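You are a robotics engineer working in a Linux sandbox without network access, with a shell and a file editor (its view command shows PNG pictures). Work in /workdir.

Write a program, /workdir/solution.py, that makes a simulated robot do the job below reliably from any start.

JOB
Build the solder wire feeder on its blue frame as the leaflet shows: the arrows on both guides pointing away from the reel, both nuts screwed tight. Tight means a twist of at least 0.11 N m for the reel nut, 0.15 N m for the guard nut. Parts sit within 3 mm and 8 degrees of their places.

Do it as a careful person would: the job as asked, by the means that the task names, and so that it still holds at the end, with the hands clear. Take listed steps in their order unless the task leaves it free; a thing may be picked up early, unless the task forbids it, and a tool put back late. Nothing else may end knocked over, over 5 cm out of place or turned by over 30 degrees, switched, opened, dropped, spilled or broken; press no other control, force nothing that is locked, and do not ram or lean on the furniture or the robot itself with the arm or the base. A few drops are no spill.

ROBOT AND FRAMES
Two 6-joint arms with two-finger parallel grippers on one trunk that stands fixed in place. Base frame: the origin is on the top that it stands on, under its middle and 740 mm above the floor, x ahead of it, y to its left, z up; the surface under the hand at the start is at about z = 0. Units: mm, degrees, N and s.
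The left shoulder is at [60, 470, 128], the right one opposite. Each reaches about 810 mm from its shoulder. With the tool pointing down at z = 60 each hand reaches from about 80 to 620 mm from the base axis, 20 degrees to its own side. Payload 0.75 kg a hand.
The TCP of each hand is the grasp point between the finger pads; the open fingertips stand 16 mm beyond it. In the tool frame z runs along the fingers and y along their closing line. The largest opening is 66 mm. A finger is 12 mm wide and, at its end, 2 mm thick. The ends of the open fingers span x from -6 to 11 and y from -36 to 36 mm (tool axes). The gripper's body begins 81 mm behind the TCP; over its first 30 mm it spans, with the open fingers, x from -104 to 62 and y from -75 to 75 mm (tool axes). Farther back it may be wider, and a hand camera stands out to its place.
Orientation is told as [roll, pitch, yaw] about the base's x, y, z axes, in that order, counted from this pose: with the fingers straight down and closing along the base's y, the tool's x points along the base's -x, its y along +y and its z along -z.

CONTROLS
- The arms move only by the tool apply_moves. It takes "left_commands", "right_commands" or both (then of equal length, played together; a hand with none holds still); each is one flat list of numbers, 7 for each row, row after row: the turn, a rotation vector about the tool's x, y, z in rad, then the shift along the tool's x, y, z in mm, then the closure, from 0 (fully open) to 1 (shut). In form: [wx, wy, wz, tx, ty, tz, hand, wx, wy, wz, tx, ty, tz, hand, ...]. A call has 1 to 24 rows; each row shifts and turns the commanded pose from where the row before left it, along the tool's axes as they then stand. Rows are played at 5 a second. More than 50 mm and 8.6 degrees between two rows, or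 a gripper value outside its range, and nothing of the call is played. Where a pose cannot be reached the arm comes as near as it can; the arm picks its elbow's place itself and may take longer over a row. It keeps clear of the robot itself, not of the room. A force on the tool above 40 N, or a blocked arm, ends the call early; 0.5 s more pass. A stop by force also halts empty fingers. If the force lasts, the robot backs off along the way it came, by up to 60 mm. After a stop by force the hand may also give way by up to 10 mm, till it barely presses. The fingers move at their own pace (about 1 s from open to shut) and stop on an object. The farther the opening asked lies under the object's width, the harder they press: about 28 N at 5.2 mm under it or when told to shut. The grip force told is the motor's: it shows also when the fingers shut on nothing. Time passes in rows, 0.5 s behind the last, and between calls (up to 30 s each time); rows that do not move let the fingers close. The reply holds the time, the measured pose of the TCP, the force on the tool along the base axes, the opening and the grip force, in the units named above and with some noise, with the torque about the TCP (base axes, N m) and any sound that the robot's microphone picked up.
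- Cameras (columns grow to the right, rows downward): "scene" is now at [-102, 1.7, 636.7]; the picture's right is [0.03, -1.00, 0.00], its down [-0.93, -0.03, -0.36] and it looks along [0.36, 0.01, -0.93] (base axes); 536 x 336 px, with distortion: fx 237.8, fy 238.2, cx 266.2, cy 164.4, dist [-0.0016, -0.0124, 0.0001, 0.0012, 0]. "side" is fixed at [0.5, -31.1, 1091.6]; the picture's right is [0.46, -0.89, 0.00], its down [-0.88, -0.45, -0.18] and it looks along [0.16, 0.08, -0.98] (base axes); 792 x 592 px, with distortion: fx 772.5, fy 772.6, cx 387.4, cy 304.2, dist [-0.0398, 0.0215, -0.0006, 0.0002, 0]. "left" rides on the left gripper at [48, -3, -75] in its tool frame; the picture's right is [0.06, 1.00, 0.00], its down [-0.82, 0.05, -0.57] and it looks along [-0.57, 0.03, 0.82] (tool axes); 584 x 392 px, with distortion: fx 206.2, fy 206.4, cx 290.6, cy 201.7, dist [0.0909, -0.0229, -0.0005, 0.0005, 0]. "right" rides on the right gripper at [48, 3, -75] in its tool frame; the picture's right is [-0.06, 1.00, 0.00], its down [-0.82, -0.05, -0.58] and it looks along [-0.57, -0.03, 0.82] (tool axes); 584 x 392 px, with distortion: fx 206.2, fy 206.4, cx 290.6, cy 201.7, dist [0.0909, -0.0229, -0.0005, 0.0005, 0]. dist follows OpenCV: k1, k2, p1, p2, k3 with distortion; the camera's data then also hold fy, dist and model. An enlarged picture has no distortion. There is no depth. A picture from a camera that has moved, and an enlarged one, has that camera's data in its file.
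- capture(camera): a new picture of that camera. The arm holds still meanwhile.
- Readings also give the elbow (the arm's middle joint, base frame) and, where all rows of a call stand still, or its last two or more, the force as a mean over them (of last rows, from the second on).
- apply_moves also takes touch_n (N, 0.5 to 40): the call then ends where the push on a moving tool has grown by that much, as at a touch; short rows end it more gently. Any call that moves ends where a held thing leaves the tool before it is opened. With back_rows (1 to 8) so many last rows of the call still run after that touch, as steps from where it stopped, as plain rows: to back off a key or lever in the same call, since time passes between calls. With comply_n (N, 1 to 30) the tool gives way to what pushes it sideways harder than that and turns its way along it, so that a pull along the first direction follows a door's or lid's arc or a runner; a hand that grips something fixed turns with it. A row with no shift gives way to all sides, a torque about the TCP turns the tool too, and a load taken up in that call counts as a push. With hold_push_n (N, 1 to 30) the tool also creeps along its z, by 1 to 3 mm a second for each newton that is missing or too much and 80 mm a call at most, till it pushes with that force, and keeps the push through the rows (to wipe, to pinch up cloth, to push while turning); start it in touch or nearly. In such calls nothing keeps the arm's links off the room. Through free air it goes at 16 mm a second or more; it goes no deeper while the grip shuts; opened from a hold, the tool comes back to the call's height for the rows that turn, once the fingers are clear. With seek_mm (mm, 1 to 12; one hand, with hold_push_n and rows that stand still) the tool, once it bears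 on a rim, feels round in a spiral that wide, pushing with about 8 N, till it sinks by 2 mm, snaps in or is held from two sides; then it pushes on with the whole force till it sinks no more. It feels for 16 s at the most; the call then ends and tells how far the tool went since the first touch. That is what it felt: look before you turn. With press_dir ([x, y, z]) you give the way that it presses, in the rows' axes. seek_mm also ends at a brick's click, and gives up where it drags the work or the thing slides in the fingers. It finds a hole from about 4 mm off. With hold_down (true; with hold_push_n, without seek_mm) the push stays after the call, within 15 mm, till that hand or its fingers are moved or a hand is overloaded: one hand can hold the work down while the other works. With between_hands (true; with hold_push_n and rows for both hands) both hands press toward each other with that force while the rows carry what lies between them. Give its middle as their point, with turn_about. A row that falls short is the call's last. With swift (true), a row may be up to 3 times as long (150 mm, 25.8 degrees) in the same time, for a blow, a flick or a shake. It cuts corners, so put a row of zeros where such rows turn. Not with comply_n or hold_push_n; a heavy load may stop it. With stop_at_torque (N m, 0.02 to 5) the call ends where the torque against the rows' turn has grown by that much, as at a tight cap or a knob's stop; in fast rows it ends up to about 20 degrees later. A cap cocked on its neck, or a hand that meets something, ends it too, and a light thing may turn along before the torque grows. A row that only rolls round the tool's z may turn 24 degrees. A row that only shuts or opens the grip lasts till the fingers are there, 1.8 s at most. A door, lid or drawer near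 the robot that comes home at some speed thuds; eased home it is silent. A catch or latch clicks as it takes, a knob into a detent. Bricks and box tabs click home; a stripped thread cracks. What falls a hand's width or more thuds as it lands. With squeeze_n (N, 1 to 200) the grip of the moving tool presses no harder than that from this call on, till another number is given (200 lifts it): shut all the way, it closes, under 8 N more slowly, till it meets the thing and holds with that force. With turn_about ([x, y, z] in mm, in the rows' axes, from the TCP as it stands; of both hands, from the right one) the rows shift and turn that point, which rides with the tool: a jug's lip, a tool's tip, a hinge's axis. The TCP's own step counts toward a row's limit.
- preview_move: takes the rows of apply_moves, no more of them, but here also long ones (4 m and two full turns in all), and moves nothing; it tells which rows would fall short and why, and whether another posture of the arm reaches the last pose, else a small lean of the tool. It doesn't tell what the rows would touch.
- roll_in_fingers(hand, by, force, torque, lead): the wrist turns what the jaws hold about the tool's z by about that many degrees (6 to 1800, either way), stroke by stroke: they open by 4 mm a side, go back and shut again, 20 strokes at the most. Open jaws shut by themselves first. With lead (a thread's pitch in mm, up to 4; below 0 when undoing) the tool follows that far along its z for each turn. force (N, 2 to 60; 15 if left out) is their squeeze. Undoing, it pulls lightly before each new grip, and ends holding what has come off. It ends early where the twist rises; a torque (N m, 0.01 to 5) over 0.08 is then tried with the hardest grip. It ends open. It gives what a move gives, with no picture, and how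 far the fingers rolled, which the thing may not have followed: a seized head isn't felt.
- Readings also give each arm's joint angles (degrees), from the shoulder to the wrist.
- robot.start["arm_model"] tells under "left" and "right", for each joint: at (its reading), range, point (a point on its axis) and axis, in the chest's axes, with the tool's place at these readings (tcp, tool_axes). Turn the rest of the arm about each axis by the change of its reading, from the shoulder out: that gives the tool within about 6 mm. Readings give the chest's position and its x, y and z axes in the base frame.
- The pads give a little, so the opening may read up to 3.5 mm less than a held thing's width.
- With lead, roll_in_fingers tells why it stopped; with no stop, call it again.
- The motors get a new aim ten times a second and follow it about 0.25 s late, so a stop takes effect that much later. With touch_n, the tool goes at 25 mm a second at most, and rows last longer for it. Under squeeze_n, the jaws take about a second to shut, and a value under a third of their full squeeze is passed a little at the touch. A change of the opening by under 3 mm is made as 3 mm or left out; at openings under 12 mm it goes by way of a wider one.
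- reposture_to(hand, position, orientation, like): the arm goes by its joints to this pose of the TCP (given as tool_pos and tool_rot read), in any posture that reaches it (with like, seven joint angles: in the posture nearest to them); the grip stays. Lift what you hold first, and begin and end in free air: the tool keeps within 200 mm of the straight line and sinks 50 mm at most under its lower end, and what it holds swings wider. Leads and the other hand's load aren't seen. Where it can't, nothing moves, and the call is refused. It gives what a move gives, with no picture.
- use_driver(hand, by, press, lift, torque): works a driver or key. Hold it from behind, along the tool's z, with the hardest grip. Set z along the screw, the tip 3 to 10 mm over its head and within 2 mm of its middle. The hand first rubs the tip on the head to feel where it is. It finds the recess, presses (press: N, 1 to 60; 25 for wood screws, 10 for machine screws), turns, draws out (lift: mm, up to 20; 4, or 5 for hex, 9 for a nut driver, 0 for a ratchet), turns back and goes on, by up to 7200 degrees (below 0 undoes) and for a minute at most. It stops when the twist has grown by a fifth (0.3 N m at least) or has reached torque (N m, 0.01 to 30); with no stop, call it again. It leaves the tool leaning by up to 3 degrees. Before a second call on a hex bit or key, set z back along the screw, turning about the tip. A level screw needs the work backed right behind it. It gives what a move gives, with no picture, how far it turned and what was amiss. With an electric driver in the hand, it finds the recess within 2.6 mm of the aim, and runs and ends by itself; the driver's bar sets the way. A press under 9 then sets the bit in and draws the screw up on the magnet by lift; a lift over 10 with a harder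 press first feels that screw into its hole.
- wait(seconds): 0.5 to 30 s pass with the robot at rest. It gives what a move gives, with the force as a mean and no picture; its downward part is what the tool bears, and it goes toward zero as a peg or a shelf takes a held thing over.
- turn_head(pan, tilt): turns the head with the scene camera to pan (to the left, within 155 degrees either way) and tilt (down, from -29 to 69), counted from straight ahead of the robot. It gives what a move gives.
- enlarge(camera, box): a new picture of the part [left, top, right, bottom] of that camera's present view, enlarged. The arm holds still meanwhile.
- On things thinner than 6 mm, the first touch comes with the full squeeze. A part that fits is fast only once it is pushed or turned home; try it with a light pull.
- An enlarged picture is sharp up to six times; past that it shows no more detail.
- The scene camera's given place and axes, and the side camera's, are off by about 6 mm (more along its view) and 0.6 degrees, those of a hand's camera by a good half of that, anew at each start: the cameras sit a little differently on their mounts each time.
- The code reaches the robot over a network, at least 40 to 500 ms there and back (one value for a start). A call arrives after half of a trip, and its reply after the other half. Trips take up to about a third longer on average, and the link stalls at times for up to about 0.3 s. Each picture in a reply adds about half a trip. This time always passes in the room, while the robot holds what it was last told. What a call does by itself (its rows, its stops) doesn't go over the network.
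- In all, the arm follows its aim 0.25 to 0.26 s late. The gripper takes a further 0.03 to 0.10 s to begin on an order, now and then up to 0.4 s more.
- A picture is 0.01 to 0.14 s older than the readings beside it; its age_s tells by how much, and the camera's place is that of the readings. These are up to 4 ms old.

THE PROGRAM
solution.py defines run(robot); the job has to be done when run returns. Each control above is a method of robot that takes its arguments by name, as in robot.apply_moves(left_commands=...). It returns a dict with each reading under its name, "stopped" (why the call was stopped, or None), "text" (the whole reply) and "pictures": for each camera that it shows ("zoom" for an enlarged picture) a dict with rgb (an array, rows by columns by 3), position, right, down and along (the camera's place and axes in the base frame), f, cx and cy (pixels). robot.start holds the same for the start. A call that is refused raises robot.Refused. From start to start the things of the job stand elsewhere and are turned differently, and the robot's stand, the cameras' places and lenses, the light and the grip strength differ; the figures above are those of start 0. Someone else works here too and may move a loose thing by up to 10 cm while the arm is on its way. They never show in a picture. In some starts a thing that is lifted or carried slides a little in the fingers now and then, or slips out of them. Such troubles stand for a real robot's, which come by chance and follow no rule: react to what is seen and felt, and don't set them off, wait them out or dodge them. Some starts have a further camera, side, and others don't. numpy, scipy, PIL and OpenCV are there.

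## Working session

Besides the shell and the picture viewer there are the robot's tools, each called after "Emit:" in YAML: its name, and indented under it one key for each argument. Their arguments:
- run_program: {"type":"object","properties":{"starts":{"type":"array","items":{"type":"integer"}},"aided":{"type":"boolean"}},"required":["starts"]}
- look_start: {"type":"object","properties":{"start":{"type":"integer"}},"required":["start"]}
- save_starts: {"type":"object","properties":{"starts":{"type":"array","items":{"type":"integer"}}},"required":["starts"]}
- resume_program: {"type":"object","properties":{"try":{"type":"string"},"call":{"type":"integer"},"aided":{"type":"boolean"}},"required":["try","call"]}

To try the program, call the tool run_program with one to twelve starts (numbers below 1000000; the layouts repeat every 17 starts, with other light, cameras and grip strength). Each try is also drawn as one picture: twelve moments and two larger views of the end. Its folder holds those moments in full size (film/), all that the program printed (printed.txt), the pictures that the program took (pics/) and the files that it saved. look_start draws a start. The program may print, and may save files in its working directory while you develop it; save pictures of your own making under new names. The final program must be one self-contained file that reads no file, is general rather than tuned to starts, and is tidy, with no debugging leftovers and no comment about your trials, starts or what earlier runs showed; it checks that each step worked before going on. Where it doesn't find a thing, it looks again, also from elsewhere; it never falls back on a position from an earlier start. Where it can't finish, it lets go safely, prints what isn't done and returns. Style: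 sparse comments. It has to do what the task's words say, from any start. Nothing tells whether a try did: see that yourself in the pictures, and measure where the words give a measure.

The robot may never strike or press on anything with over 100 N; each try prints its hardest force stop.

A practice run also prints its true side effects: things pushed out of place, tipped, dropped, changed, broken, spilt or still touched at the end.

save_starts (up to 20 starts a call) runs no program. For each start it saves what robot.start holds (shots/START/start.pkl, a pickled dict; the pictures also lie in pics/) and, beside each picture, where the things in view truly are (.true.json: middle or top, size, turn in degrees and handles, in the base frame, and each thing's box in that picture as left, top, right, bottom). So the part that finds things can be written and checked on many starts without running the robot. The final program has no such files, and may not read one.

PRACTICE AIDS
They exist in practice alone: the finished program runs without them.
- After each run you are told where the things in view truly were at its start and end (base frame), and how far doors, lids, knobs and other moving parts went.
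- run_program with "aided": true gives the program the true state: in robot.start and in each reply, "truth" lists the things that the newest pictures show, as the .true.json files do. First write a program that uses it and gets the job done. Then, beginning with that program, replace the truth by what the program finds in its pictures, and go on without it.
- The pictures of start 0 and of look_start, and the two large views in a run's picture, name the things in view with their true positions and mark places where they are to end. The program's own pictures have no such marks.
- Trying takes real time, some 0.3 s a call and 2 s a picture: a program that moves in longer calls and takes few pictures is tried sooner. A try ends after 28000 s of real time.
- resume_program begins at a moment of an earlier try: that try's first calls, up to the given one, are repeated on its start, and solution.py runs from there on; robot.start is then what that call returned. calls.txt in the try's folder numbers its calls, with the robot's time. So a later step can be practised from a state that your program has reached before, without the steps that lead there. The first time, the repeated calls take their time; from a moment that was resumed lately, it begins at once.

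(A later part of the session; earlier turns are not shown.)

```bash
cd /workdir && cat src/f_arm.py src/g_room.py
```

```text
# ---------------------------------------------------------------- arms

JOINTS = [0, 1, 3, 4, 5, 6]
OPEN = 66.0
TRAVEL_Z = 150.0
FRICTION = np.array([0.22, 0.55, 0.45, 0.08, 0.05, 0.2])


class Trouble(Exception):
    """A step did not work."""


class Chain:
    """An arm's six moving joints."""

    def __init__(self, start, hand):
        model = start["arm_model"][hand]
        chest = pose(start["chest position"], Rotation.from_matrix(np.transpose(start["chest axes"])).as_matrix())
        self.rest = np.array(model["at"])[JOINTS]
        self.limits = np.array(model["range"])[JOINTS]
        self.points = apply(chest, model["point"])[JOINTS]
        self.axes = np.array(model["axis"])[JOINTS] @ chest[:3, :3].T
        self.axes /= norm(self.axes)[:, None]
        self.tool = chest @ pose(model["tcp"], Rotation.from_matrix(np.transpose(model["tool_axes"])).as_matrix())
        self.stretch = norm(self.points[2] - self.points[1]) + norm(self.points[4] - self.points[2])
        self.hand_length = norm(self.tool[:3, 3] - self.points[4])

    def walk(self, q):
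        """The tool's pose, and each joint's point and axis."""
        T, points, axes = np.eye(4), [], []
        turns = Rotation.from_rotvec(self.axes * np.radians(q - self.rest)[:, None]).as_matrix()
        for point, axis, R in zip(self.points, self.axes, turns):
            points.append(apply(T, point))
            axes.append(T[:3, :3] @ axis)
            T = T @ pose(point - R @ point, R)
        return T @ self.tool, np.array(points), np.array(axes)

    def forward(self, q):
        return self.walk(q)[0]

    def inverse(self, goal, q):
        q = np.array(q, float)
        for _ in range(40):
            T, points, axes = self.walk(q)
            miss = np.r_[goal[:3, 3] - T[:3, 3], 3 * twist(goal @ inv(T))[3:]]
            if np.abs(miss).max() < 1e-3:
                break
            J = np.vstack([np.radians(np.cross(axes, T[:3, 3] - points)).T, 3 * axes.T])
            step = np.linalg.solve(J.T @ J + 1e-3 * np.eye(6), J.T @ miss)
            q += step * min(1, 25 / np.abs(step).max())
        return q


class Arm:
    """One arm. Poses are true ones: the joints' offsets and the camera's mount are allowed for."""

    def __init__(self, robot, hand):
        self.robot, self.hand = robot, hand
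        self.side = 1 if hand == "left" else -1
        self.chain = Chain(robot.start, hand)
        self.shoulder = self.chain.points[1]
        self.offsets = np.zeros(6)
        self.bias = np.array([0, -0.6, -0.6, 0, 0, 0])
        self.closure = 0.0
        self.calibrated = False
        self.load = self.grasp = self.held = None
        self.sureness = self.held_gap = 0.0
        self.drift = np.zeros(3)
        self.note(robot.start)
        self.aim = self.read
        self.lens = View(robot.start["pictures"][hand])
        self.given_mount = self.mount = pose((48, -3 * self.side, -75), (inv(self.read) @ self.lens.pose)[:3, :3])
        self.drift = (self.lens.pose @ inv(self.mount) - self.read)[:3, 3]

    def note(self, reply):
        """Takes in a reply's readings; drift is by how much they lie off the places told with the pictures."""
        self.read = pose(reply[self.hand + "_tool_pos"] + self.drift) @ turn(*reply[self.hand + "_tool_rot"]) @ DOWN
        self.q = self.chain.inverse(self.read, np.array(reply[self.hand + "_joint angles"])[JOINTS])
        self.gap = reply[self.hand + "_finger_gap"]
        self.force = np.array(reply[self.hand + "_contact_force"], float)
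        self.torque = reply[self.hand + "_torque"][2]
        self.stopped = reply["stopped"]

    @property
    def tool(self):
        return self.chain.forward(self.q + self.offsets)

    @property
    def rolled(self):
        return -self.side * self.q[5]

    def joints_for(self, goal, near=None):
        """Motor angles that put the tool at goal, or None if it is out of reach."""
        if near is None:
            dx, dy = goal[:2, 3] - self.shoulder[:2]
            swing = -self.side * np.degrees(np.arctan2(dy, dx))
            near = [swing, 15, 70, 0, 90, wrap(swing + self.side * yaw_of(goal @ DOWN))]
        q = self.chain.inverse(goal, near) - self.offsets
        within = np.all((q > self.chain.limits[:, 0] + 4) & (q < self.chain.limits[:, 1] - 4))
        return q if within and norm(self.chain.forward(q + self.offsets)[:3, 3] - goal[:3, 3]) < 0.1 else None

    def raised(self, T, z=TRAVEL_Z):
        """The pose lifted to travelling height, and drawn in if the arm would be stretched there."""
        T = shift(z=max(z - T[2, 3], 0)) @ T
        wrist = apply(T, [0, 0, -self.chain.hand_length]) - self.shoulder
        over = norm(wrist[:2]) - np.sqrt((self.chain.stretch - 18) ** 2 - wrist[2] ** 2)
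        return shift(*-wrist[:2] / norm(wrist[:2]) * max(over, 0)) @ T

    def path(self, q0, q1, step=45.0):
        """Motor angles along a path that is straight in height, distance and bearing from the shoulder."""
        ends = [self.chain.forward(q + self.offsets) for q in (q0, q1)]
        a, b = (complex(*(T[:2, 3] - self.shoulder[:2])) for T in ends)
        swing = np.angle(b / a)
        length = norm(np.array([abs(b) - abs(a), swing * max(abs(a), abs(b)), ends[1][2, 3] - ends[0][2, 3]]))
        change = q1 - q0
        angle = np.hypot(change[5] - change[0], norm(twist(ends[1] @ inv(ends[0]) @ turn(z=-yaw_of(ends[1] @ inv(ends[0]))))[3:]))
        out = []
        count = int(max(length / step, angle / 7.5)) + 1
        for t in np.arange(1, count + 1) / count:
            q = q0 + t * change + self.offsets
            T = self.chain.forward(q)
            at = (abs(a) + t * (abs(b) - abs(a))) * np.exp(1j * (np.angle(a) + t * swing))
            T[:3, 3] = [self.shoulder[0] + at.real, self.shoulder[1] + at.imag, ends[0][2, 3] * (1 - t) + ends[1][2, 3] * t]
            out.append(self.chain.inverse(T, q) - self.offsets)
        return out

    def send(self, rows, **options):
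        """Plays rows of turn and shift; False if the call was stopped."""
        for k in range(0, len(rows), 24):
            batch = rows[k:k + 24]
            commands = [float(x) for d in batch for x in (*np.radians(d[3:]), *d[:3], self.closure)]
            self.note(self.robot.apply_moves(**{self.hand + "_commands": commands}, **options))
            self.aim = functools.reduce(np.matmul, map(untwist, batch), self.aim)
            if self.stopped:
                LOG('STOP', self.stopped[:130], twist(inv(self.aim) @ self.read).round(1))  # dev
                self.aim = self.read
            if self.load and (self.gap < self.held_gap - 5 or "left the tool" in (self.stopped or "")):
                kind, self.load = self.load, None
                LOG('LOST', self.tool[:3, 3].round(), self.gap)  # dev
                raise Trouble(f"the {kind.name} slipped out of the fingers")
            if self.stopped:
                return False
        return True

    def reposture(self, position, **options):
        """Goes by the joints to a position, the fingers straight down; this also sets the aim exactly."""
        self.note(self.robot.reposture_to(hand=self.hand, position=[float(x) for x in position], orientation=[0, 0, 0], **options))
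        self.aim = self.read if self.stopped else shift(*position) @ DOWN

    def play(self, aims, **options):
        poses = [self.aim]
        for aim in aims:
            last = poses[-1]
            d = twist(inv(last) @ aim)
            count = int(max(norm(d[:3]) / 49.5, norm(d[3:]) / 8.5)) + 1
            poses += [last @ untwist(d * k / count) for k in range(1, count + 1)]
        return self.send([twist(inv(a) @ b) for a, b in zip(poses, poses[1:])], **options)

    def roll(self, angle, step=23.5, **options):
        """Turns the wrist about the tool's z; clockwise, seen from above, for angles over 0."""
        count = int(abs(angle) / step) + 1
        return self.send([np.array([0, 0, 0, 0, 0, angle / count])] * count, **options)

    def follow(self, path, free=True, **options):
        """Runs along motor angles, each aimed past its goal by the joint's sag and friction."""
        aims, start, last = [], self.q, self.q
        command = self.chain.inverse(self.aim, self.q)
        for q in path:
            moving = np.abs(q - last) > 0.04
            command = np.where(moving, q + self.bias + FRICTION * np.sign(q - last), command)
            aims.append(self.chain.forward(command))
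            last = np.where(moving, q, last)
        done = self.play(aims, **options)
        if done and free:
            self.bias += 0.7 * np.where(last != start, last - self.q, 0).clip(-1.5, 1.5)
        return done

    def move(self, goal, step=45.0, free=True, **options):
        q = self.joints_for(goal, self.q + self.offsets)
        if q is None:
            raise Trouble(f"the {self.hand} arm can't reach")
        return self.follow(self.path(self.q, q, step), free, **options)

    def miss(self, goal):
        return twist(inv(goal) @ self.tool)

    def settle(self, goal, across=1.0, up=2.0, tries=5):
        """Moves through free air until the tool is that near to goal."""
        for _ in range(tries):
            if not self.move(goal):
                raise Trouble(f"the {self.hand} arm was stopped: {self.stopped}")
            miss = self.miss(goal)
            LOG(f"  settle {_ + 1} {miss.round(1)} F {self.force} z {self.tool[2, 3]:.1f}")  # dev
            if norm(miss[:2]) < across and abs(miss[2]) < up:
                break
        if norm(miss[:3]) > 8:
            raise Trouble(f"the {self.hand} arm does not get to its place")

    def sink(self, goal, step=6.0, press=3.0):
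        """Goes down to goal in short steps, for as long as there is room; so the soft arm never presses hard."""
        slow = False
        for _ in range(24):
            height = self.tool[2, 3] - goal[2, 3]
            aim = max(height - step - 2.5 * slow, -press)
            done = self.move(shift(z=aim) @ goal, 3.2, free=False)
            gain = height - (self.tool[2, 3] - goal[2, 3])
            LOG(f"  sink {height:.1f} -> {height - gain:.1f} F {self.force}")  # dev
            if not done or aim == -press or (slow and gain < 1.5):
                break
            slow = gain < 3

    def allows(self, path):
        """Whether the robot would go along these motor angles without falling short."""
        aims = [self.aim] + [self.chain.forward(q) for q in path[::-1][::len(path) // 23 + 1][::-1]]
        steps = [twist(inv(a) @ b) for a, b in zip(aims, aims[1:])]
        rows = [float(x) for d in steps for x in (*np.radians(d[3:]), *d[:3], self.closure)]
        reply = self.robot.preview_move(**{self.hand + "_commands": rows})
        if f"{self.hand} hand would fall short" in reply: LOG("preview", reply["text"][:400])  # dev
        return f"{self.hand} hand would fall short" not in reply

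    def relax(self):
        """Aims at where the arm is, so that it stays there when nothing holds it any more."""
        self.play([self.chain.forward(self.q + self.bias)])

    def grip(self, gap, **options):
        self.closure = float(np.clip(1 - gap / OPEN, 0, 1))
        self.play([self.aim], **options)

    def sighted(self, picture):
        view = View(picture)
        view.joints = self.chain.inverse(view.pose @ inv(self.given_mount), self.q)
        step = 0.15 * (view.pose @ inv(self.given_mount) - self.read)[:3, 3]
        self.drift, self.read = self.drift + step, shift(*step) @ self.read
        view.tool = self.chain.forward(view.joints + self.offsets)
        view.pose = view.tool @ self.mount
        view.fingers = (fingers(round(self.gap)), view.tool, 1.5)
        return view

    def look(self):
        return self.sighted(self.robot.capture(camera=self.hand)["pictures"][self.hand])

    def zoom(self, points, margin=8.0):
        """An enlarged picture of some points in the room."""
        self.lens.pose = self.tool @ self.mount
        uv = self.lens.pixels(points)
        room = margin * self.lens.f[0] / norm(np.mean(points, axis=0) - self.lens.pose[:3, 3])
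        half = self.lens.size / 2 * np.clip(((np.ptp(uv, axis=0) + 2 * room) / self.lens.size).max(), 0.2, 0.98)
        middle = np.clip((uv.min(0) + uv.max(0)) / 2, half, self.lens.size - 1 - half)
        box = [int(x) for x in (*(middle - half), *(middle + half))]
        return self.sighted(self.robot.enlarge(camera=self.hand, box=box)["pictures"]["zoom"])


# ---------------------------------------------------------------- what stands where

class Room:
    def __init__(self, robot, arms):
        self.robot, self.arms = robot, arms
        self.frame = self.leaflet = None
        self.loose, self.glimpsed = {}, {}
        self.seated = []
        self.absent = []
        self.head_error = np.eye(4)

    def panorama(self):
        """The head camera's view, put together from nine enlarged pictures."""
        whole = self.robot.capture(camera="scene")["pictures"]["scene"]
        height, width = whole["rgb"].shape[:2]
        wide = {key: whole[key] for key in ("position", "right", "down", "along")}
        wide.update({key: 3 * whole[key] for key in ("f", "cx", "cy")}, rgb=np.zeros((3 * height, 3 * width, 3), np.uint8))
        for j, i in itertools.product(range(3), repeat=2):
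            box = [i * width // 3, j * height // 3, (i + 1) * width // 3, (j + 1) * height // 3]
            tile = self.robot.enlarge(camera="scene", box=box)["pictures"]["zoom"]
            k = wide["f"] / tile["f"]
            warp = np.array([[k, 0, wide["cx"] - k * tile["cx"]], [0, k, wide["cy"] - k * tile["cy"]]])
            cv2.warpAffine(np.asarray(tile["rgb"], np.uint8), warp, (3 * width, 3 * height), wide["rgb"],
                           cv2.INTER_LINEAR, cv2.BORDER_TRANSPARENT)
        view = View(wide)
        view.pose = self.head_error @ view.pose
        return view

    def on_bench(self, p):
        reach = min(norm(p - arm.shoulder[:2]) for arm in self.arms)
        if self.leaflet is not None:
            x, y, _ = apply(inv(self.leaflet), [*p, 0])
            if x > 10 and abs(y) < 215 + 0.3 * x:
                return False
        return 100 < reach < 680 and p[0] > -120 and abs(p[1]) < 680 and norm(p) > 55

    def survey(self):
        """Finds the frame and the loose parts with the head camera."""
        self.robot.turn_head(pan=0, tilt=69)
        view = self.panorama()
        if self.leaflet is None:
            merit, leaflet = find_leaflet(view)
            self.leaflet = leaflet if merit > 0.08 else None
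        if self.frame is None:
            finds = search(BASE, Tones(view), np.array([250, 0, PLATE_Z]), 720, allowed=self.on_bench)
            self.frame = upright(finds[0][1], PLATE_Z) if finds and finds[0][0] > 0.6 else None
        built = [] if self.frame is None else [(shape, T, 3) for shape, T, _ in [(FRAME, self.frame, 0), *self.mounted(self.frame)]]
        tones = Tones(view, hidden_by(view, built) if built else None)
        finds = [(quality, kind, upright(T, 0)) for kind in PARTS if kind not in self.seated
                 for quality, T in search(kind, tones, np.array([250.0, 0, 0]), 720, built, self.on_bench)]
        found = {}
        for quality, kind, T in sorted(finds, key=lambda f: -f[0]):
            taken = [*found.values(), *(P for other, P in self.absent if other is kind)]
            if quality > 0.72 and kind not in found and all(norm(P[:2, 3] - T[:2, 3]) > 20 for P in taken):
                found[kind] = T
                if kind not in self.loose or all(kind.differs(T, old[kind]) for old in (self.loose, self.glimpsed) if kind in old):
                    self.loose[kind] = T
                    LOG(f"survey {kind.name} {quality:.2f} {T[:3, 3].round()} {yaw_of(T):.0f}")  # dev
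        self.glimpsed = found
        LOG("unseen", [k.name for k in PARTS if k not in found and k not in self.seated])  # dev
        SHOW("survey", [view], [(kind.shape, T, []) for kind, T in found.items()])  # dev

    def correct_head(self, step):
        """Allows for the head camera's error, once a hand has shown it."""
        self.head_error = step @ self.head_error
        self.loose, self.glimpsed = ({kind: step @ T for kind, T in known.items()} for known in (self.loose, self.glimpsed))
        if self.leaflet is not None:
            self.leaflet = step @ self.leaflet

    def forget(self, kind):
        """Notes that a part is not where it was thought to be."""
        self.absent.append((kind, self.loose.pop(kind)))

    def parts(self, without=None):
        placed = [*self.loose.items(), *((kind, self.frame @ kind.seat) for kind in self.seated)]
        return [(kind, T) for kind, T in placed if kind is not without]

    def mounted(self, frame, without=None):
        """The seated parts, as things that hide others."""
        return [(kind.shape, frame @ kind.seat, 0.8) for kind in self.seated if kind is not without]

    def solids(self, without=None):
        """The low things and the tall ones, as shapes with their poses."""
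        low = [(kind.shape, T) for kind, T in self.parts(without)] + [(FRAME, self.frame)] * (self.frame is not None)
        return low, [(MAST, np.eye(4))] + [(LEAFLET, self.leaflet)] * (self.leaflet is not None)

    def obstacles(self, without=None):
        return [np.vstack([apply(T, shape.skin) for shape, T in group] + [np.zeros((0, 3))]) for group in self.solids(without)]

    def top(self, X, without):
        """The height of the tallest thing on the bench near the points X; small things are taken to lie anywhere."""
        near = [(shape, T) for shape, T in self.solids(without)[0] if shape.distance(apply(inv(T), X) * [1, 1, 0]) < 25]
        return max([20] + [apply(T, shape.points)[:, 2].max() for shape, T in near])

    def free_space(self, without):
        """A function that tells how far points on the bench lie from whatever stands there."""
        corner, cell = np.array([-100.0, -700.0]), 2.0
        free = np.zeros((700, 300), np.uint8)
        free[60:-60, 30:-30] = 1
        low, _ = self.solids(without)
        outlines = [apply(T, shape.points) for shape, T in low] + [ring(0, 0, 0, 55)]
        outlines += [ring(*arm.shoulder, 110) for arm in self.arms]
        if self.leaflet is not None:
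            outlines.append(apply(self.leaflet, rect(-15, 300, -230, 230, 0)))
        for X in outlines:
            cv2.fillConvexPoly(free, cv2.convexHull(((X[:, :2] - corner) / cell).astype(np.int32)), 0)
        distance = cv2.distanceTransform(free, cv2.DIST_L2, 5) * cell

        def room(X):
            col, row = np.clip((X[..., :2] - corner) / cell, 0, [299, 699]).astype(int).T
            return distance[row, col]

        return room


def clearance(tool, gap, obstacles):
    """The room round the gripper in mm; the tall things are less surely known and count as nearer."""
    room = np.inf
    for points, doubt in zip(obstacles, (0, 10)):
        X = apply(inv(tool), points[norm(points - apply(tool, [0, 0, -90])) < 200])
        room = min(room, fingers(round(gap)).distance(X) - doubt, WRIST.distance(X) - doubt - 3)
    lowest = apply(tool, WRIST.points)[:, 2].min()
    return min(room, lowest - 3)


# ---------------------------------------------------------------- planning

Carry = collections.namedtuple("Carry", "cost arm grasp pick put final")


class Planner:
    def __init__(self, room):
        self.room = room

    def route(self, arm, q):
        """A clear way at travelling height to the motor angles q."""
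        obstacles = self.room.obstacles(arm.load)
        start = arm.joints_for(arm.raised(arm.tool), arm.q + arm.offsets)
        start = arm.q if start is None else start
        ways = [[q]]
        for radius, z, roll in itertools.product((330, 260), (TRAVEL_Z + 20, 260), (start[5], q[5])):
            swing = np.radians(-arm.side * (start[0] + q[0]) / 2)
            via = arm.joints_for(shift(*arm.shoulder[:2] + radius * np.array([np.cos(swing), np.sin(swing)]), z) @ DOWN)
            ways += [[np.r_[via[:5], roll], q]] if via is not None else []
        best = (-np.inf, None)
        for way in ways:
            path = [p for a, b in zip([start] + way, way) for p in arm.path(a, b, 28 if arm.load else 45)]
            rooms = [clearance(arm.chain.forward(p + arm.offsets), arm.gap, obstacles) for p in [start] + path]
            best = max(best, (min(rooms), path), key=lambda b: b[0])
            if min(rooms) >= min(15, rooms[0], rooms[-1]):
                break
        path = self.lowered(arm, [start] + best[1], obstacles) if arm.load else [start] + best[1]
        return (arm.path(arm.q, path[0]) if arm.tool[2, 3] < TRAVEL_Z - 8 else []) + path[1:]

    def lowered(self, arm, path, obstacles):
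        """The same way, but with the load as near to the bench as the things on it allow."""
        def clear(tool):
            load = apply(tool @ arm.held, arm.load.shape.skin)
            return (norm(tool[:2, 3] - arm.shoulder[:2]) > 200 and load[:, 2].min() > self.room.top(load, arm.load) + 18
                    and clearance(tool, arm.gap, obstacles) > 20)

        poses = [arm.chain.forward(q + arm.offsets) for q in path]
        drops = np.array([next((d for d in (90, 75, 60, 45, 30) if clear(shift(z=-d) @ T)), 0) for T in poses])
        drops[0] *= arm.tool[2, 3] < TRAVEL_Z - 8
        apart = np.abs(np.arange(len(path))[:, None] - np.arange(len(path)))
        drops = (drops + 25 * np.maximum(apart - 1, 0)).min(1)
        return [arm.chain.inverse(shift(z=-d) @ T, q) - arm.offsets for d, T, q in zip(drops, poses, path)]

    def vantage(self, arm, point, distance, roll, aside=(0, 0)):
        """A clear pose of the hand from which its camera sees the point, the wrist rolled as near to roll as may be."""
        obstacles = self.room.obstacles(arm.load)
        options = []
        for yaw in range(0, 360, 20):
            wanted = shift(*point) @ shift(*aside) @ turn(z=yaw) @ DOWN @ shift(-0.2 * distance, 0, -distance)
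            tool = arm.raised(wanted)
            q = arm.joints_for(tool)
            if q is not None:
                cramped = max(20 - clearance(tool, arm.gap, obstacles), 0)
                options.append((abs(q[5] - roll) + 2 * norm(tool[:3, 3] - wanted[:3, 3]) + 10 * cramped, yaw, tool))
        if not options:
            raise Trouble(f"the {arm.hand} arm can't reach")
        return min(options)[2]

    @staticmethod
    def cost(arm, tool, width, obstacles, rise=45.0):
        """How awkward it is to come down to a pose of the gripper from that far above; infinite if it can't be had."""
        above = shift(z=rise) @ tool
        wrist = apply(above, [0, 0, -arm.chain.hand_length]) - arm.shoulder
        slack = arm.chain.stretch - norm(wrist)
        out = tool[:2, 3] - arm.shoulder[:2]
        radial = np.r_[out / norm(out), 0]
        nearest = 135 + 42 * min(abs(tool[:3, 1] @ radial) / 0.8, 1) + 57 * tool[:3, 2] @ radial - 0.3 * (tool[2, 3] - 18)
        q = arm.joints_for(tool) if slack > 10 and norm(out) > nearest - 12 else None
        if q is None or abs(q[5]) > 162 or arm.joints_for(arm.raised(tool), q + arm.offsets) is None:
            return np.inf
        room = min(clearance(T, width + 4, obstacles) for T in (tool, shift(z=20) @ tool, above, arm.raised(above)))
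        return (60 / (max(room, 0) + 1.5) + 10 * max(-room, 0) + (q[5] / 110) ** 2
                + max(70 - slack, 0) ** 2 / 400 + max(nearest + 20 - norm(out), 0) / 2)

    def holds(self, kind, part, takers, obstacles, rise=45.0, extra=lambda tool: 0.0):
        """For each arm and grasp, the few best turns of a part at that pose, as (cost, pose)."""
        found = []
        for arm, grasp in takers:
            poses = [part @ t for t in kind.turns]
            rated = [(self.cost(arm, T @ grasp.tool, grasp.width, obstacles, rise) + extra(T @ grasp.tool), T) for T in poses]
            found.append(sorted((r for r in rated if r[0] < np.inf), key=lambda r: r[0])[:8])
        return found

    def blindness(self, tool):
        """Grows as the camera stands off the frame's middle, where it sees less of it."""
        x, y, _ = apply(inv(self.room.frame) @ tool, [60, 0, 0])
        return np.hypot(0.6 * x, y) / 30

    def carries(self, kind):
        """Ways to take a part to its seat, or to a place from which that is easier; the best first."""
        obstacles = self.room.obstacles(kind)
        fitters = list(itertools.product(self.room.arms, kind.grasps))
        puts = self.holds(kind, self.room.frame @ kind.seat, fitters, obstacles, kind.entry + 12, self.blindness)
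        picks = self.holds(kind, self.room.loose[kind], fitters, obstacles)
        direct = [Carry(a + b + grasp.cost + abs(yaw_of(inv(pick) @ put)) / 200, arm, grasp, pick, put, True)
                  for (arm, grasp), here, there in zip(fitters, picks, puts) for (a, pick), (b, put) in itertools.product(here, there)]
        direct.sort(key=lambda carry: carry.cost)
        yield from (carry for carry in direct if carry.cost < 25)

        movers = list(itertools.product(self.room.arms, kind.all_grasps))
        picks = self.holds(kind, self.room.loose[kind], movers, obstacles)
        movers = sorted(((here[0][0] + mover[1].cost, mover, here) for mover, here in zip(movers, picks) if here), key=lambda m: m[0])
        fitters = [(there[0][0] + fitter[1].cost, fitter) for fitter, there in zip(fitters, puts) if there]
        options = [carry for carry in direct if carry.cost >= 25]
        for arm in self.room.arms:
            mine = [m for m in movers if m[1][0] is arm][:4]
            for T, places in self.places(kind, [m[1] for m in mine], obstacles, {fitter[0] for _, fitter in fitters}) if mine and fitters else []:
                again = self.holds(kind, T, [fitter for _, fitter in fitters], obstacles)
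                rest = min((c + here[0][0] for (c, _), here in zip(fitters, again) if here), default=np.inf)
                options += [Carry(a + grasp.cost + there[0][0] + rest + 4, arm, grasp, pick, there[0][1], False)
                            for (_, (_, grasp), here), there in zip(mine, places) if there and rest < np.inf for a, pick in here[:3]]
        yield from sorted(options, key=lambda carry: carry.cost)

    def places(self, kind, movers, obstacles, takers):
        """Free poses of a part on the bench, within reach of its mover and of a taker, each with the mover's holds."""
        mover = movers[0][0]
        room = self.room.free_space(kind)
        spots = np.array(list(itertools.product(range(0, 440, 10), range(-400, 401, 10))), float)
        reach = [norm(spots - arm.shoulder[:2]) for arm in (mover, *takers)]
        far = np.maximum(reach[0], np.min(reach[1:], axis=0))
        merit = (np.minimum(room(spots) - kind.size, 50) - 0.5 * np.maximum(far - 530, 0)
                 - np.maximum(260 - np.min(reach, axis=0), 0) - 0.02 * norm(spots - mover.tool[:2, 3]))
        merit[(far > 610) | (room(spots) < 15)] = -np.inf
        for _ in range(6):
            if merit.max() == -np.inf:
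                return
            spot = spots[merit.argmax()]
            merit[norm(spots - spot) < 35] = -np.inf
            for yaw in range(0, 360, 30) if kind.period > 60 else [0]:
                T = shift(*spot) @ turn(z=yaw) @ shift(*-kind.middle)
                if room(apply(T, kind.shape.skin)).min() > 12:
                    yield T, self.holds(kind, T, movers, obstacles, 35)
```

```bash
cd /workdir && cat src/d_models.py src/d_parts.py src/e_find.py; cat tools/lg.sh; cat tools/build.py
```

```text
# ---------------------------------------------------------------- the frame and its parts

PLATE_Z = 31.7


def pin(x, y, z0, z1, r, chamfer, rise):
    return lathe(x, y, [(r, z0), (r, z1 - rise), (r - chamfer, z1)])


def puck(r, z0, z1, bevel):
    return lathe(0, 0, [(r - bevel, z0), (r, z0 + bevel), (r, z1 - bevel), (r - bevel, z1)], 32)


def frame_shape():
    solids = [block(-102, 102, -58, 58, -5, 0, 1.5), pin(34, -11.4, 0, 10, 11, 0.7, 0.7),
              pin(34, -45, 0, 30, 7, 0.7, 0.7), pin(64, -45, 0, 30, 7, 0.7, 0.7), pin(-66, 22, 0, 45.7, 5, 0.8, 1.2),
              lathe(34, -11.4, [(4.62, 10), (4.62, 23), (3.04, 25.5)], 6)]
    marks = [(ring(34, -11.4, 25.5, 3.04, 6), 0.5)]
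    pins = [(x, y, 0, 11, 2.5, 0.95, 1.4) for x, y in ((76, -7), (76, 10), (-8, -7), (-8, 11))]
    pins += [(74, 38, 0, 16, 3, 1.15, 1.7), (-4, 38, 0, 19, 4, 1.15, 1.7), (64, -45, 30, 43, 3, 1.15, 1.7),
             (34, -45, 30, 56, 3, 1, 1), (-66, 22, 45.7, 59.3, 4, 1, 1)]
    for x, y, z0, z1, r, chamfer, rise in pins:
        solids.append(pin(x, y, z0, z1, r, chamfer, rise))
        marks += [(ring(x, y, z1, r - chamfer), 0.5), (ring(x, y, z1 - rise, r + 0.02), 0.4)]
    for x, y in itertools.product((-92, 92), (-48, 48)):
        marks += [(ring(x, y, 0.7, 3.1), 1), (ring(x, y, 1.1, 1.4), 0.5)]
    return Shape([(s, 1) for s in solids], marks)


def guide_shape(*fittings):
    arrow = np.array([[-4, -5, 28.02], [5, 0, 28.02], [-4, 5, 28.02]])
    return Shape([(block(-8, 8, -15, 15, 0, 28, 0.8, 2.6), 1), *fittings],
                 [(arrow, 2), (rect(-8, 8, -15, 15, 27.2, 2.6), 0.5)])


def nut_shape(r, z0, z1, collar, bore):
    return Shape([(puck(r, z0, z1, 0.1), 1), (lathe(0, 0, [(collar, 0), (collar, z0)]), 1)],
                 [(ring(0, 0, z1, r - 0.1, 32), 0.5)], [(ring(0, 0, z1 - 0.45, bore), 1)])


FRAME = frame_shape()
LEVER = Shape([(block(-52, 52, -9, 9, 0, 11.3, 1, 2), 1), (block(-14, 6, -31.5, -8, 0, 10, 1, 2), 1),
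               (pin(-4, -23.2, 10, 26, 3.45, 1.1, 1.8), 1), (apply(turn(z=90), rod(9, 17, -17, 6, 2.5, 2.5)), 0.3)],
              [(ring(-4, -23.2, 26, 2.35), 0.5), (rect(-52, 52, -9, 9, 10.3, 2), 0.5)],
              [(ring(-42, 0, 10.1, 4.25), 2), (ring(36, 0, 10.1, 3.4), 2)])
PINCH_ROLLER = Shape([(puck(13, 0, 16, 1), 1)],
                     [(ring(0, 0, 16, 7.5), 1), (ring(0, 0, 16, 4.75), 0.5), (ring(0, 0, 15, 13, 32), 0.3)],
                     [(ring(0, 0, 15, 3.75), 1)])
DRIVE_ROLLER = Shape([(puck(12.55, 0, 16, 0.08), 0.4)],
                     [(ring(0, 0, 16, 6.25, 6), 1), (ring(0, 0, 16, 12.47, 32), 0.7),
                      (ring(0, 0, 8.75, 12.85, 32), 1), (ring(0, 0, 7.25, 13.05, 32), 1)],
                     [(ring(0, 0, 14.8, 4.87, 6), 1)])
INLET = guide_shape((rod(8, 18, 0, 18, 1.8, 0.9), 0.3), (rod(-10, -8, 0, 18, 4.8, 4.8), 0.5))
OUTLET = guide_shape((rod(-17.5, -8, 0, 18, 0.7, 1.2), 0.3), (rod(8, 14, 0, 18, 5, 5), 0.5),
                     (rod(14, 24, 0, 18, 2.5, 2.5), 0.5))
GUARD = Shape([(block(-38, 38, -9, 9, 0, 14, 0.9, 2), 1), (block(-38, 38, 9, 76, 0, 3), 1)],
              [(ring(-4, 0, 14, 4.25), 0.5), (ring(26, 0, 14, 4.25), 0.5), (rect(-38, 38, -9, 9, 13.1, 2), 0.5)],
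              [(ring(-4, 0, 13, 3.35), 2), (ring(26, 0, 13, 3.35), 2)])
CORK = Shape([(puck(21, 0, 11, 1.3), 0.7)], [(ring(0, 0, 9.7, 21, 32), 1), (ring(0, 0, 1.3, 21, 32), 1)],
             [(ring(0, 0, 9.5, 5.3), 1)])
REEL = Shape([(puck(27, 32.6, 36, 0.65), 1), (puck(27, 0, 3.4, 0.65), 1), (lathe(0, 0, [(23.7, 3.4), (23.7, 32.6)], 32), 1)],
             [(ring(0, 0, 36, 6.6), 0.5)], [(ring(0, 0, 34.7, 5.3), 1)])
GUARD_NUT = nut_shape(12.6, 7, 19, 7.1, 3.35)
REEL_NUT = nut_shape(16.7, 6, 20, 10, 4.45)


# ---------------------------------------------------------------- the gripper, in its tool frame

TIP = 16.0


def finger_pair(points, gap):
    return [(np.asarray(points, float) + [0, gap / 2, 0]) * [1, side, 1] for side in (-1, 1)]


@functools.lru_cache(None)
def fingers(gap):
    sections = [rect(-2.5, 8.5, 0, 2, TIP), rect(-27, 26, 3, 24, -45), rect(-22, 22, 3, 24, -72)]
    return Shape([(f, 0) for f in finger_pair(np.vstack(sections), gap)])


def finger_outline(gap):
    lines = [[(11.63, 11.29, -4), (8.38, 1.41, 15.02)], [(6.5, 0.26, 16.97), (-0.58, 0.05, 16.2)],
             [(-3.03, 0.27, 13.52), (-15.33, 3.74, -20)]]
    return Shape([], [(f, 1) for line in lines for f in finger_pair(line, gap)])


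WRIST = Shape([(block(-36, 36, -78, 78, -115, -75), 0), (block(-106, 0, -28, 28, -150, -81), 0),
               (block(0, 70, -18, 18, -105, -62), 0), (block(-50, 50, -50, 50, -250, -110), 0)])
MAST = Shape([(lathe(0, 0, [(52, 0), (52, 40), (35, 90)], 12), 0), (np.vstack([ring(0, 0, 60, 28, 8), ring(-100, 0, 620, 28, 8)]), 0)])
LEAFLET = Shape([(np.vstack([rect(0, 10, -215, 215, 0), rect(140, 200, -215, 215, 270)]), 0)])


# ---------------------------------------------------------------- what to know of each thing

class Kind:
    """A thing to find. period: the turn after which it looks alike (0 round, 180 but for its arrow)."""

    def __init__(self, name, shape, key, period=0, patches=None):
        self.name, self.shape, self.key, self.period = name, shape, key, period
        self.patches = patches or [shape.solid(0)]
        body = np.vstack(self.patches)
        low, high = body.min(0), body.max(0)
        self.middle = np.r_[(low + high)[:2] / 2, 0]
        self.size = norm(body[:, :2] - self.middle[:2]).max()
        self.blob = 0.2 * np.sqrt(np.prod((high - low)[:2])) + 2
        self.face = high[2]
        self.height = shape.points[:, 2].max()
        self.turns = [turn(z=a) for a in {0: range(0, 360, 15), 60: range(0, 360, 60)}.get(period, [0])]

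    def spread(self, across, up, tilt, yaw):
        return [across, across, up, tilt, tilt, yaw if self.period else 0.01]

    def alike(self, T, near):
        """The pose that looks the same as T and is turned most nearly like near."""
        off = yaw_of(inv(T) @ near)
        return T @ turn(z={0: off, 60: off - wrap(off, 60)}.get(self.period, 0))

    def differs(self, T, old):
        change = twist(inv(old) @ self.alike(T, old))
        return norm(change[:2]) > 10 or abs(change[5]) > 20

    def arrow(self, view, T):
        """How clearly a guide's arrow points along its x: 0.2 at best, below 0 if it points the other way."""
        if self.period != 180:
            return 0.0
        spots = np.array([[-2.7, -2.7, 28], [-2.7, 2.7, 28], [2.7, -2.7, 28], [2.7, 2.7, 28]])
        light = np.log(view.sample(view.smooth, view.pixels(apply(T, spots))[None])[0].max(-1) + 10)
        return float(np.clip(0.5 * (light[2:].mean() - light[:2].mean()), -0.2, 0.2))

    def fitted(self, seat, entry, grasps, spare=(), torque=0.0):
        """Its seat on the frame, how far above that it meets its pin, and the grasps to fit it or only to move it."""
        self.seat, self.entry, self.torque, self.grasps = shift(*seat), entry, torque, grasps
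        leaning = [g._replace(tool=g.tool @ shift(z=TIP - 3) @ turn(y=lean) @ shift(z=1.5 - TIP), cost=g.cost + 6)
                   for g in (*grasps, *spare) for lean in (-22, 22)]
        self.all_grasps = [*grasps, *spare, *leaning]
        return self


Grasp = collections.namedtuple("Grasp", "tool width cost")


def pinch(width, x, y, tips, yaws=(0,), cost=0.0, inset=2.5):
    """Grasps with the middle of the fingertips at x, y and tips in the part's frame."""
    return [Grasp(shift(x, y, tips + TIP) @ turn(z=yaw) @ DOWN @ shift(-inset), width, cost) for yaw in yaws]


BOTH_WAYS, CROSSWISE = (0, 180), (90, 270)
GUIDE_GRASPS = pinch(30, 0, 0, 13, BOTH_WAYS), [g for y in (-11, 11) for g in pinch(16, 0, y, 21, CROSSWISE, 8)]
BASE = Kind("frame", FRAME, lambda t: t.tinted(-118, 22, 0.25), 360)
PARTS = [
    Kind("pinch lever", LEVER, lambda t: t.tinted(76, 13, 0.4), 360, [LEVER.solid(0), LEVER.solid(1)])
    .fitted((38, 38, 0), 19, pinch(40.5, -4, -11.25, 4.5, BOTH_WAYS, -18) + pinch(20, -4, -21.5, 4, CROSSWISE, 8),
            pinch(18, -26, 0, 4, BOTH_WAYS, 6) + pinch(18, 33, 0, 4, BOTH_WAYS, 10)),
    Kind("pinch roller", PINCH_ROLLER, lambda t: t.tinted(4, 20, 0.4))
    .fitted((34, 14.8, 10), 16, pinch(26, 0, 0, 5, inset=2)),
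    Kind("drive roller", DRIVE_ROLLER, lambda t: t.tinted(77, 12, 0.4) * (0.6 + 0.4 * band(t.chroma, 0, 1.2, 0.2)), 60)
    .fitted((34, -11.4, 10), 15.5, pinch(26, 0, 0, 5, (0, 20, 40), inset=2)),
    Kind("inlet guide", INLET, lambda t: t.bright(), 180, [rect(-8, 8, -15, 15, 28)])
    .fitted((-8, 2, 0), 11, *GUIDE_GRASPS),
    Kind("outlet guide", OUTLET, lambda t: t.tinted(158, 25, 0.45), 180)
    .fitted((76, 1.5, 0), 11, *GUIDE_GRASPS),
    Kind("roller guard", GUARD, lambda t: np.maximum(t.tinted(45, 22, 0.2, 1.0), 0.6 * t.bright()), 360,
         [rect(-38, 38, -9, 9, 14), GUARD.solid(1)])
    .fitted((38, -45, 30), 26, pinch(18, 4, 0, 6.5, BOTH_WAYS), [g for x in (-25, 25) for g in pinch(18, x, 0, 6.5, BOTH_WAYS, 5)]),
    Kind("guard nut", GUARD_NUT, lambda t: t.tinted(82, 12, 0.5) * (0.6 + 0.4 * band(t.chroma, 1.15, 9, 0.2)))
    .fitted((34, -45, 44), 12, pinch(25.4, 0, 0, 8, inset=0), torque=0.15),
    Kind("cork brake disc", CORK, lambda t: t.tinted(59, 12, 0.3, 0.9), 0, [ring(0, 0, 11, 21)])
    .fitted((-66, 22, 0), 59.3, pinch(42, 0, 0, 3.5, inset=2)),
    Kind("wire reel", REEL, lambda t: t.tinted(42, 16, 0.6))
    .fitted((-66, 22, 11), 48.3, pinch(54, 0, 0, 22, inset=2)),
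    Kind("reel nut", REEL_NUT, lambda t: t.dark())
    .fitted((-66, 22, 47), 12.3, pinch(33.4, 0, 0, 7.5, inset=0), torque=0.11),
]


# ---------------------------------------------------------------- finding things

def band(x, low, high, soft):
    return np.clip(np.minimum(x - low, high - x) / soft + 0.5, 0, 1)


class Tones:
    """Hue, chroma and local brightness of a picture, balanced on the grey bench."""

    def __init__(self, view, hidden=None):
        self.view = view
        self.clear = np.ones(view.rgb.shape[:2], np.float32) if hidden is None else 1 - hidden.astype(np.float32)
        log = np.log(view.smooth + 10)
        light = log.mean(-1)
        tint = log - light[..., None]
        grey = (norm(tint) < 0.25) & (light > np.log(60)) & (self.clear > 0)
        if grey.sum() < 100:
            grey[:] = True
        log = log - np.median(tint[grey], axis=0)
        red, yellow = log[..., 0] - log[..., 1], log[..., 1] - log[..., 2]
        self.hue, self.chroma = np.degrees(np.arctan2(yellow, red)), np.hypot(red, yellow)
        bench = np.median(light[grey])
        filled = np.where((self.clear > 0) & (self.chroma < 0.3) & (light > bench - 0.5), light, bench)
        window = int(np.clip(55 * view.f[0] / view.pose[2, 3], 10, 120)) * 2 + 1
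        self.light = light - cv2.medianBlur((filled * 45).astype(np.uint8), window) / np.float32(45)

    def tinted(self, hue, width, low, high=9):
        return band(wrap(self.hue - hue), -width, width, 8) * band(self.chroma, low, high, 0.4 * low)

    def dark(self):
        return band(self.light, -9, -0.5, 0.3) * band(self.chroma, -1, 0.3, 0.1)

    def bright(self):
        return band(self.light, 0.12, 9, 0.16) * band(self.chroma, -1, 0.25, 0.1)


def flatten(view, image, z, centre, half, cell):
    """The picture laid on the level plane at z: a square map with x along its columns and y along its rows."""
    steps = np.arange(-half, half + 1) * cell
    x, y = np.meshgrid(centre[0] + steps, centre[1] + steps)
    uv = view.pixels(np.stack([x, y, np.full_like(x, z)], -1))
    return view.sample(image.astype(np.float32), uv) * view.inside(uv)


def stencil(kind, T, eye, z, half, cell):
    """The outline of the coloured patches, as flatten would show it, and a rim round it."""
    inner = np.zeros((2 * half + 1,) * 2, np.uint8)
    for patch in kind.patches:
        X = apply(T, patch)
        flat = (eye + (X - eye) * ((z - eye[2]) / (X[:, 2:] - eye[2])) - apply(T, kind.middle))[:, :2] / cell + half
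        cv2.fillConvexPoly(inner, cv2.convexHull((flat * 16).astype(np.int32)), 1, shift=4)
    rim = cv2.dilate(inner, np.ones((3, 3), np.uint8), iterations=int(6 / cell)) - inner
    return inner.astype(np.float32), rim.astype(np.float32)


def search(kind, tones, centre, radius, others=(), allowed=lambda p: True):
    """The thing's likely poses within radius of centre and at its height, as (quality, pose), the best first."""
    view, cell = tones.view, 1.5 if kind.size < 100 else 3.0
    z, eye = centre[2] + kind.face, view.pose[:3, 3]
    half, play = int((kind.size + 12) / cell) + 6, int((0.5 * kind.size + 8) / cell)
    whole = int(radius / cell) + half + play
    clear = flatten(view, tones.clear, z, centre, whole, cell)
    key = flatten(view, kind.key(tones), z, centre, whole, cell) * clear
    sigma = kind.blob / cell
    blobs = cv2.GaussianBlur(key, (0, 0), sigma) - cv2.GaussianBlur(key, (0, 0), 2 * sigma)
    peaks = np.argwhere((blobs >= cv2.dilate(blobs, np.ones((int(2 * sigma) + 3,) * 2))) & (blobs > 0.05))
    peaks = [p for p in peaks if norm(p - whole) * cell < radius and allowed(centre[:2] + (p[::-1] - whole) * cell)]
    matches = []
    for row, col in sorted(peaks, key=lambda p: -blobs[tuple(p)])[:16]:
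        window = np.s_[row - half - play:row + half + play + 1, col - half - play:col + half + play + 1]
        middle = shift(*(centre[:2] + (np.array([col, row]) - whole) * cell), centre[2])
        tries = []
        for yaw in range(0, kind.period, 6 if kind.size > 30 else 12) if kind.period > 60 else [0]:
            T = middle @ turn(z=yaw) @ shift(*-kind.middle)
            inner, rim = (cv2.matchTemplate(key[window], m, cv2.TM_CCORR)
                          / np.maximum(cv2.matchTemplate(clear[window], m, cv2.TM_CCORR), 0.6 * m.sum())
                          for m in stencil(kind, T, eye, z, half, cell))
            _, match, _, at = cv2.minMaxLoc(inner - rim)
            tries.append((match, shift(*(np.array(at) - play) * cell) @ T))
        matches += [t for k, t in enumerate(tries) if t[0] >= max(tries[k - 1][0], tries[(k + 1) % len(tries)][0], 0.15)]

    def rated(match, T):
        T = shift(z=centre[2] - T[2, 3]) @ T
        fit = Fit(kind.shape, [view], T, kind.spread(8, 5, 1, 12), others=others, reach=(4, 2, 1))
        return (fit.score + 0.4 * match + kind.arrow(view, fit.pose)) * (fit.count > 20), fit.pose, match

    turns = {60: [0, 15, 30, 45], 180: [0, 180]}.get(kind.period, [0])
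    found = [rated(m, T @ turn(z=yaw)) for m, T in sorted(matches, key=lambda m: -m[0])[:10] for yaw in turns]
    for _, T, match in sorted(found, key=lambda f: -f[0])[:2]:
        found += [rated(match, T @ shift(*step)) for step in ring(0, 0, 0, 4, 6)]
    return [f[:2] for f in sorted(found, key=lambda f: -f[0])]


def find_leaflet(view):
    """The pose of the leaflet's lower edge: where a wide stretch of fine print begins."""
    grey = np.log(view.smooth.mean(-1) + 10)
    lines = cv2.morphologyEx(grey, cv2.MORPH_BLACKHAT, np.ones((7, 7), np.uint8)) > 0.12
    half, cell, centre = 110, 4.0, np.array([450.0, 0.0])
    busy = flatten(view, cv2.GaussianBlur(cv2.dilate(lines.astype(np.float32), np.ones((5, 5))), (0, 0), 2), 0, centre, half, cell)
    best = (0, None)
    for yaw in range(-24, 25, 2):
        turned = cv2.warpAffine(busy, cv2.getRotationMatrix2D((half, half), yaw, 1), busy.shape)
        across = cv2.blur(turned, (1, 105))
        edge = np.roll(cv2.blur(across, (3, 1)), -1, 1) - np.roll(cv2.blur(across, (9, 1)), 5, 1)
        deep = np.roll(cv2.blur(across, (31, 1)), -15, 1)
        _, merit, _, at = cv2.minMaxLoc((edge * deep)[:, 40:-40])
        if merit > best[0]:
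            best = (merit, shift(*centre) @ turn(z=yaw) @ shift((at[0] + 40 - half) * cell, (at[1] - half) * cell))
    return best
#!/bin/bash
# lg.sh run [from-pattern] [grep -v pattern]
sed -n "/${2:-=====}/,\$p" /workdir/runs/$1/log.txt | grep -Ev "${3:-settle}" | sed 's/ sd \[[^]]*\]//; s/  */ /g; s/\[ /[/g; s/ \]/]/g; s/-0\.\([] ]\)/0\1/g; s/\.\([] ]\)/\1/g; s/ moved//; s/ n[0-9]* / /; s/ arrow 0.00//' | cut -c1-${W:-170}
import sys,glob
s=''.join(open(f).read() for f in sorted(glob.glob('/workdir/src/*.py')))
if 'final' in sys.argv: s=''.join(l for l in s.splitlines(True) if not l.rstrip().endswith('# dev'))
else: s+=open('/workdir/tools/devhooks.py').read()+''.join(open(f).read() for f in sys.argv[1:])
compile(s,'solution.py','exec'); open('/workdir/solution.py','w').write(s); print(len(s.splitlines()),'lines')
```

Emit:
run_program:
  starts: [2,6,8,9]

```text
start 2: the program ran to its end; ended at 1014 s after 917 calls; force stops 0; side effects: none; picture: runs/024_start2/film.png
truly, at the start (base frame, mm): feeder frame middle [246.0, 39.0, 46.0], turned 3.0 degrees; cork brake disc middle [211.0, 292.0, 6.0], turned -97.0 degrees; wire reel middle [162.0, 162.0, 18.0], turned -127.0 degrees; pinch lever middle [202.0, 444.0, 13.0], turned 118.0 degrees; drive roller middle [219.0, -186.0, 8.0], turned -143.0 degrees; pinch roller middle [125.0, -58.0, 8.0], turned 104.0 degrees; inlet guide middle [69.0, -257.0, 14.0], turned -42.0 degrees; outlet guide middle [296.0, 276.0, 14.0], turned -27.0 degrees; roller guard middle [325.0, -99.0, 7.0], turned -66.0 degrees; reel nut middle [358.0, 252.0, 10.0], turned 75.0 degrees; guard nut middle [40.0, -196.0, 10.0], turned 24.0 degrees; corner bracket middle [518.0, 504.0, 22.0], turned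 -92.0 degrees; corner bracket middle [517.0, 558.0, 22.0], turned -89.0 degrees; spare bracket bin middle [540.0, 560.0, 35.0], turned -88.0 degrees; corner bracket middle [563.0, 510.0, 22.0], turned -85.0 degrees; terminal block middle [569.0, -298.0, 13.0], turned -95.0 degrees
truly, at the end (base frame, mm): feeder frame middle [245.0, 35.0, 46.0], turned 1.0 degrees; cork brake disc middle [179.0, 56.0, 38.0], turned 144.0 degrees; wire reel middle [179.0, 55.0, 61.0], turned 159.0 degrees; pinch lever middle [283.0, 66.0, 45.0], turned 1.0 degrees; drive roller middle [280.0, 24.0, 50.0], turned -119.0 degrees; pinch roller middle [279.0, 51.0, 50.0], turned 46.0 degrees; inlet guide middle [240.0, 37.0, 46.0], turned 1.0 degrees; outlet guide middle [325.0, 38.0, 46.0], turned 1.0 degrees; roller guard middle [284.0, 24.0, 69.0], turned 1.0 degrees; reel nut middle [179.0, 56.0, 89.0], turned -87.0 degrees; guard nut middle [280.0, -9.0, 85.0], turned -57.0 degrees; corner bracket middle [518.0, 504.0, 22.0], turned -92.0 degrees; corner bracket middle [517.0, 558.0, 22.0], turned -89.0 degrees; corner bracket middle [517.0, 610.0, 22.0], turned -93.0 degrees; spare bracket bin middle [540.0, 560.0, 35.0], turned -88.0 degrees
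Trying again: the pinch lever is not where it was
The feeder is built.

start 6: the program ran to its end; ended at 1300 s after 1026 calls; force stops 0; side effects: none; picture: runs/024_start6/film.png
truly, at the start (base frame, mm): feeder frame middle [240.0, 59.0, 46.0], turned 90.0 degrees; cork brake disc middle [235.0, 348.0, 6.0], turned -158.0 degrees; wire reel middle [209.0, 253.0, 18.0], turned 100.0 degrees; pinch lever middle [378.0, 394.0, 13.0], turned 57.0 degrees; drive roller middle [51.0, -223.0, 8.0], turned -89.0 degrees; pinch roller middle [299.0, -227.0, 8.0], turned 170.0 degrees; inlet guide middle [352.0, 121.0, 14.0], turned 109.0 degrees; outlet guide middle [215.0, -155.0, 14.0], turned 175.0 degrees; roller guard middle [421.0, -269.0, 7.0], turned -119.0 degrees; reel nut middle [141.0, 59.0, 10.0], turned -21.0 degrees; guard nut middle [346.0, -158.0, 10.0], turned 161.0 degrees; leaflet middle [575.0, 78.0, 133.0], turned -88.0 degrees; terminal block middle [619.0, -348.0, 13.0], turned -95.0 degrees
truly, at the end (base frame, mm): feeder frame middle [240.0, 59.0, 46.0], turned 90.0 degrees; cork brake disc middle [218.0, -7.0, 38.0], turned -167.0 degrees; wire reel middle [218.0, -7.0, 61.0], turned 99.0 degrees; pinch lever middle [210.0, 97.0, 45.0], turned 90.0 degrees; drive roller middle [252.0, 93.0, 50.0], turned -30.0 degrees; pinch roller middle [225.0, 93.0, 50.0], turned 154.0 degrees; inlet guide middle [238.0, 54.0, 46.0], turned 90.0 degrees; outlet guide middle [238.0, 138.0, 46.0], turned 90.0 degrees; roller guard middle [252.0, 97.0, 69.0], turned 90.0 degrees; reel nut middle [218.0, -7.0, 89.0], turned -120.0 degrees; guard nut middle [285.0, 93.0, 85.0], turned 167.0 degrees
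Trying again: the roller guard is not where it was
The feeder is built.

start 8: the program ran to its end; ended at 1249 s after 1114 calls; force stops 0; side effects: none; picture: runs/024_start8/film.png
truly, at the start (base frame, mm): feeder frame middle [223.0, 86.0, 46.0], turned 71.0 degrees; cork brake disc middle [18.0, 296.0, 6.0], turned -83.0 degrees; wire reel middle [369.0, 234.0, 18.0], turned -103.0 degrees; pinch lever middle [214.0, 529.0, 13.0], turned 154.0 degrees; drive roller middle [299.0, -161.0, 8.0], turned 89.0 degrees; pinch roller middle [387.0, -47.0, 8.0], turned 26.0 degrees; inlet guide middle [324.0, -262.0, 14.0], turned -140.0 degrees; outlet guide middle [103.0, -122.0, 14.0], turned 120.0 degrees; roller guard middle [434.0, -196.0, 7.0], turned -20.0 degrees; reel nut middle [254.0, 300.0, 10.0], turned -56.0 degrees; guard nut middle [44.0, -243.0, 10.0], turned 46.0 degrees; leaflet middle [569.0, 137.0, 133.0], turned -94.0 degrees
truly, at the end (base frame, mm): feeder frame middle [222.0, 85.0, 46.0], turned 71.0 degrees; cork brake disc middle [180.0, 30.0, 38.0], turned -88.0 degrees; wire reel middle [180.0, 30.0, 61.0], turned -139.0 degrees; pinch lever middle [206.0, 131.0, 45.0], turned 71.0 degrees; drive roller middle [244.0, 114.0, 50.0], turned 71.0 degrees; pinch roller middle [219.0, 122.0, 50.0], turned 18.0 degrees; inlet guide middle [219.0, 81.0, 46.0], turned 71.0 degrees; outlet guide middle [247.0, 161.0, 46.0], turned 71.0 degrees; roller guard middle [246.0, 117.0, 69.0], turned 71.0 degrees; reel nut middle [180.0, 30.0, 89.0], turned -105.0 degrees; guard nut middle [276.0, 102.0, 85.0], turned -11.0 degrees
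Trying again: the pinch roller is not where it was
The feeder is built.

start 9: the program ran to its end; ended at 5726 s after 5046 calls; force stops 0; side effects: none; picture: runs/024_start9/film.png
truly, at the start (base frame, mm): feeder frame middle [172.0, -13.0, 46.0], turned 2.0 degrees; cork brake disc middle [375.0, -6.0, 6.0], turned -163.0 degrees; wire reel middle [298.0, 190.0, 18.0], turned -75.0 degrees; pinch lever middle [191.0, 131.0, 13.0], turned 105.0 degrees; drive roller middle [278.0, -330.0, 8.0], turned -47.0 degrees; pinch roller middle [343.0, -173.0, 8.0], turned 86.0 degrees; inlet guide middle [408.0, 87.0, 14.0], turned 149.0 degrees; outlet guide middle [58.0, -189.0, 14.0], turned 92.0 degrees; roller guard middle [257.0, -178.0, 7.0], turned -177.0 degrees; reel nut middle [207.0, 316.0, 10.0], turned -159.0 degrees; guard nut middle [226.0, -376.0, 10.0], turned -109.0 degrees; leaflet middle [555.0, -39.0, 133.0], turned -91.0 degrees
truly, at the end (base frame, mm): feeder frame middle [162.0, -21.0, 46.0], turned 7.0 degrees; cork brake disc middle [94.0, -8.0, 38.0], turned 70.0 degrees; wire reel middle [94.0, -8.0, 61.0], turned -50.0 degrees; pinch lever middle [196.0, 14.0, 45.0], turned 7.0 degrees; drive roller middle [197.0, -28.0, 50.0], turned 7.0 degrees; pinch roller middle [194.0, -2.0, 50.0], turned -175.0 degrees; inlet guide middle [157.0, -20.0, 46.0], turned 7.0 degrees; outlet guide middle [240.0, -10.0, 46.0], turned 7.0 degrees; roller guard middle [201.0, -28.0, 69.0], turned 7.0 degrees; reel nut middle [94.0, -8.0, 89.0], turned 150.0 degrees; guard nut middle [201.0, -62.0, 85.0], turned -164.0 degrees; corner bracket middle [567.0, 458.0, 22.0], turned -89.0 degrees
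Trying again: the reel nut does not get tight
Trying again: the reel nut does not get tight
Trying again: the reel nut does not get tight
The feeder is built.
```

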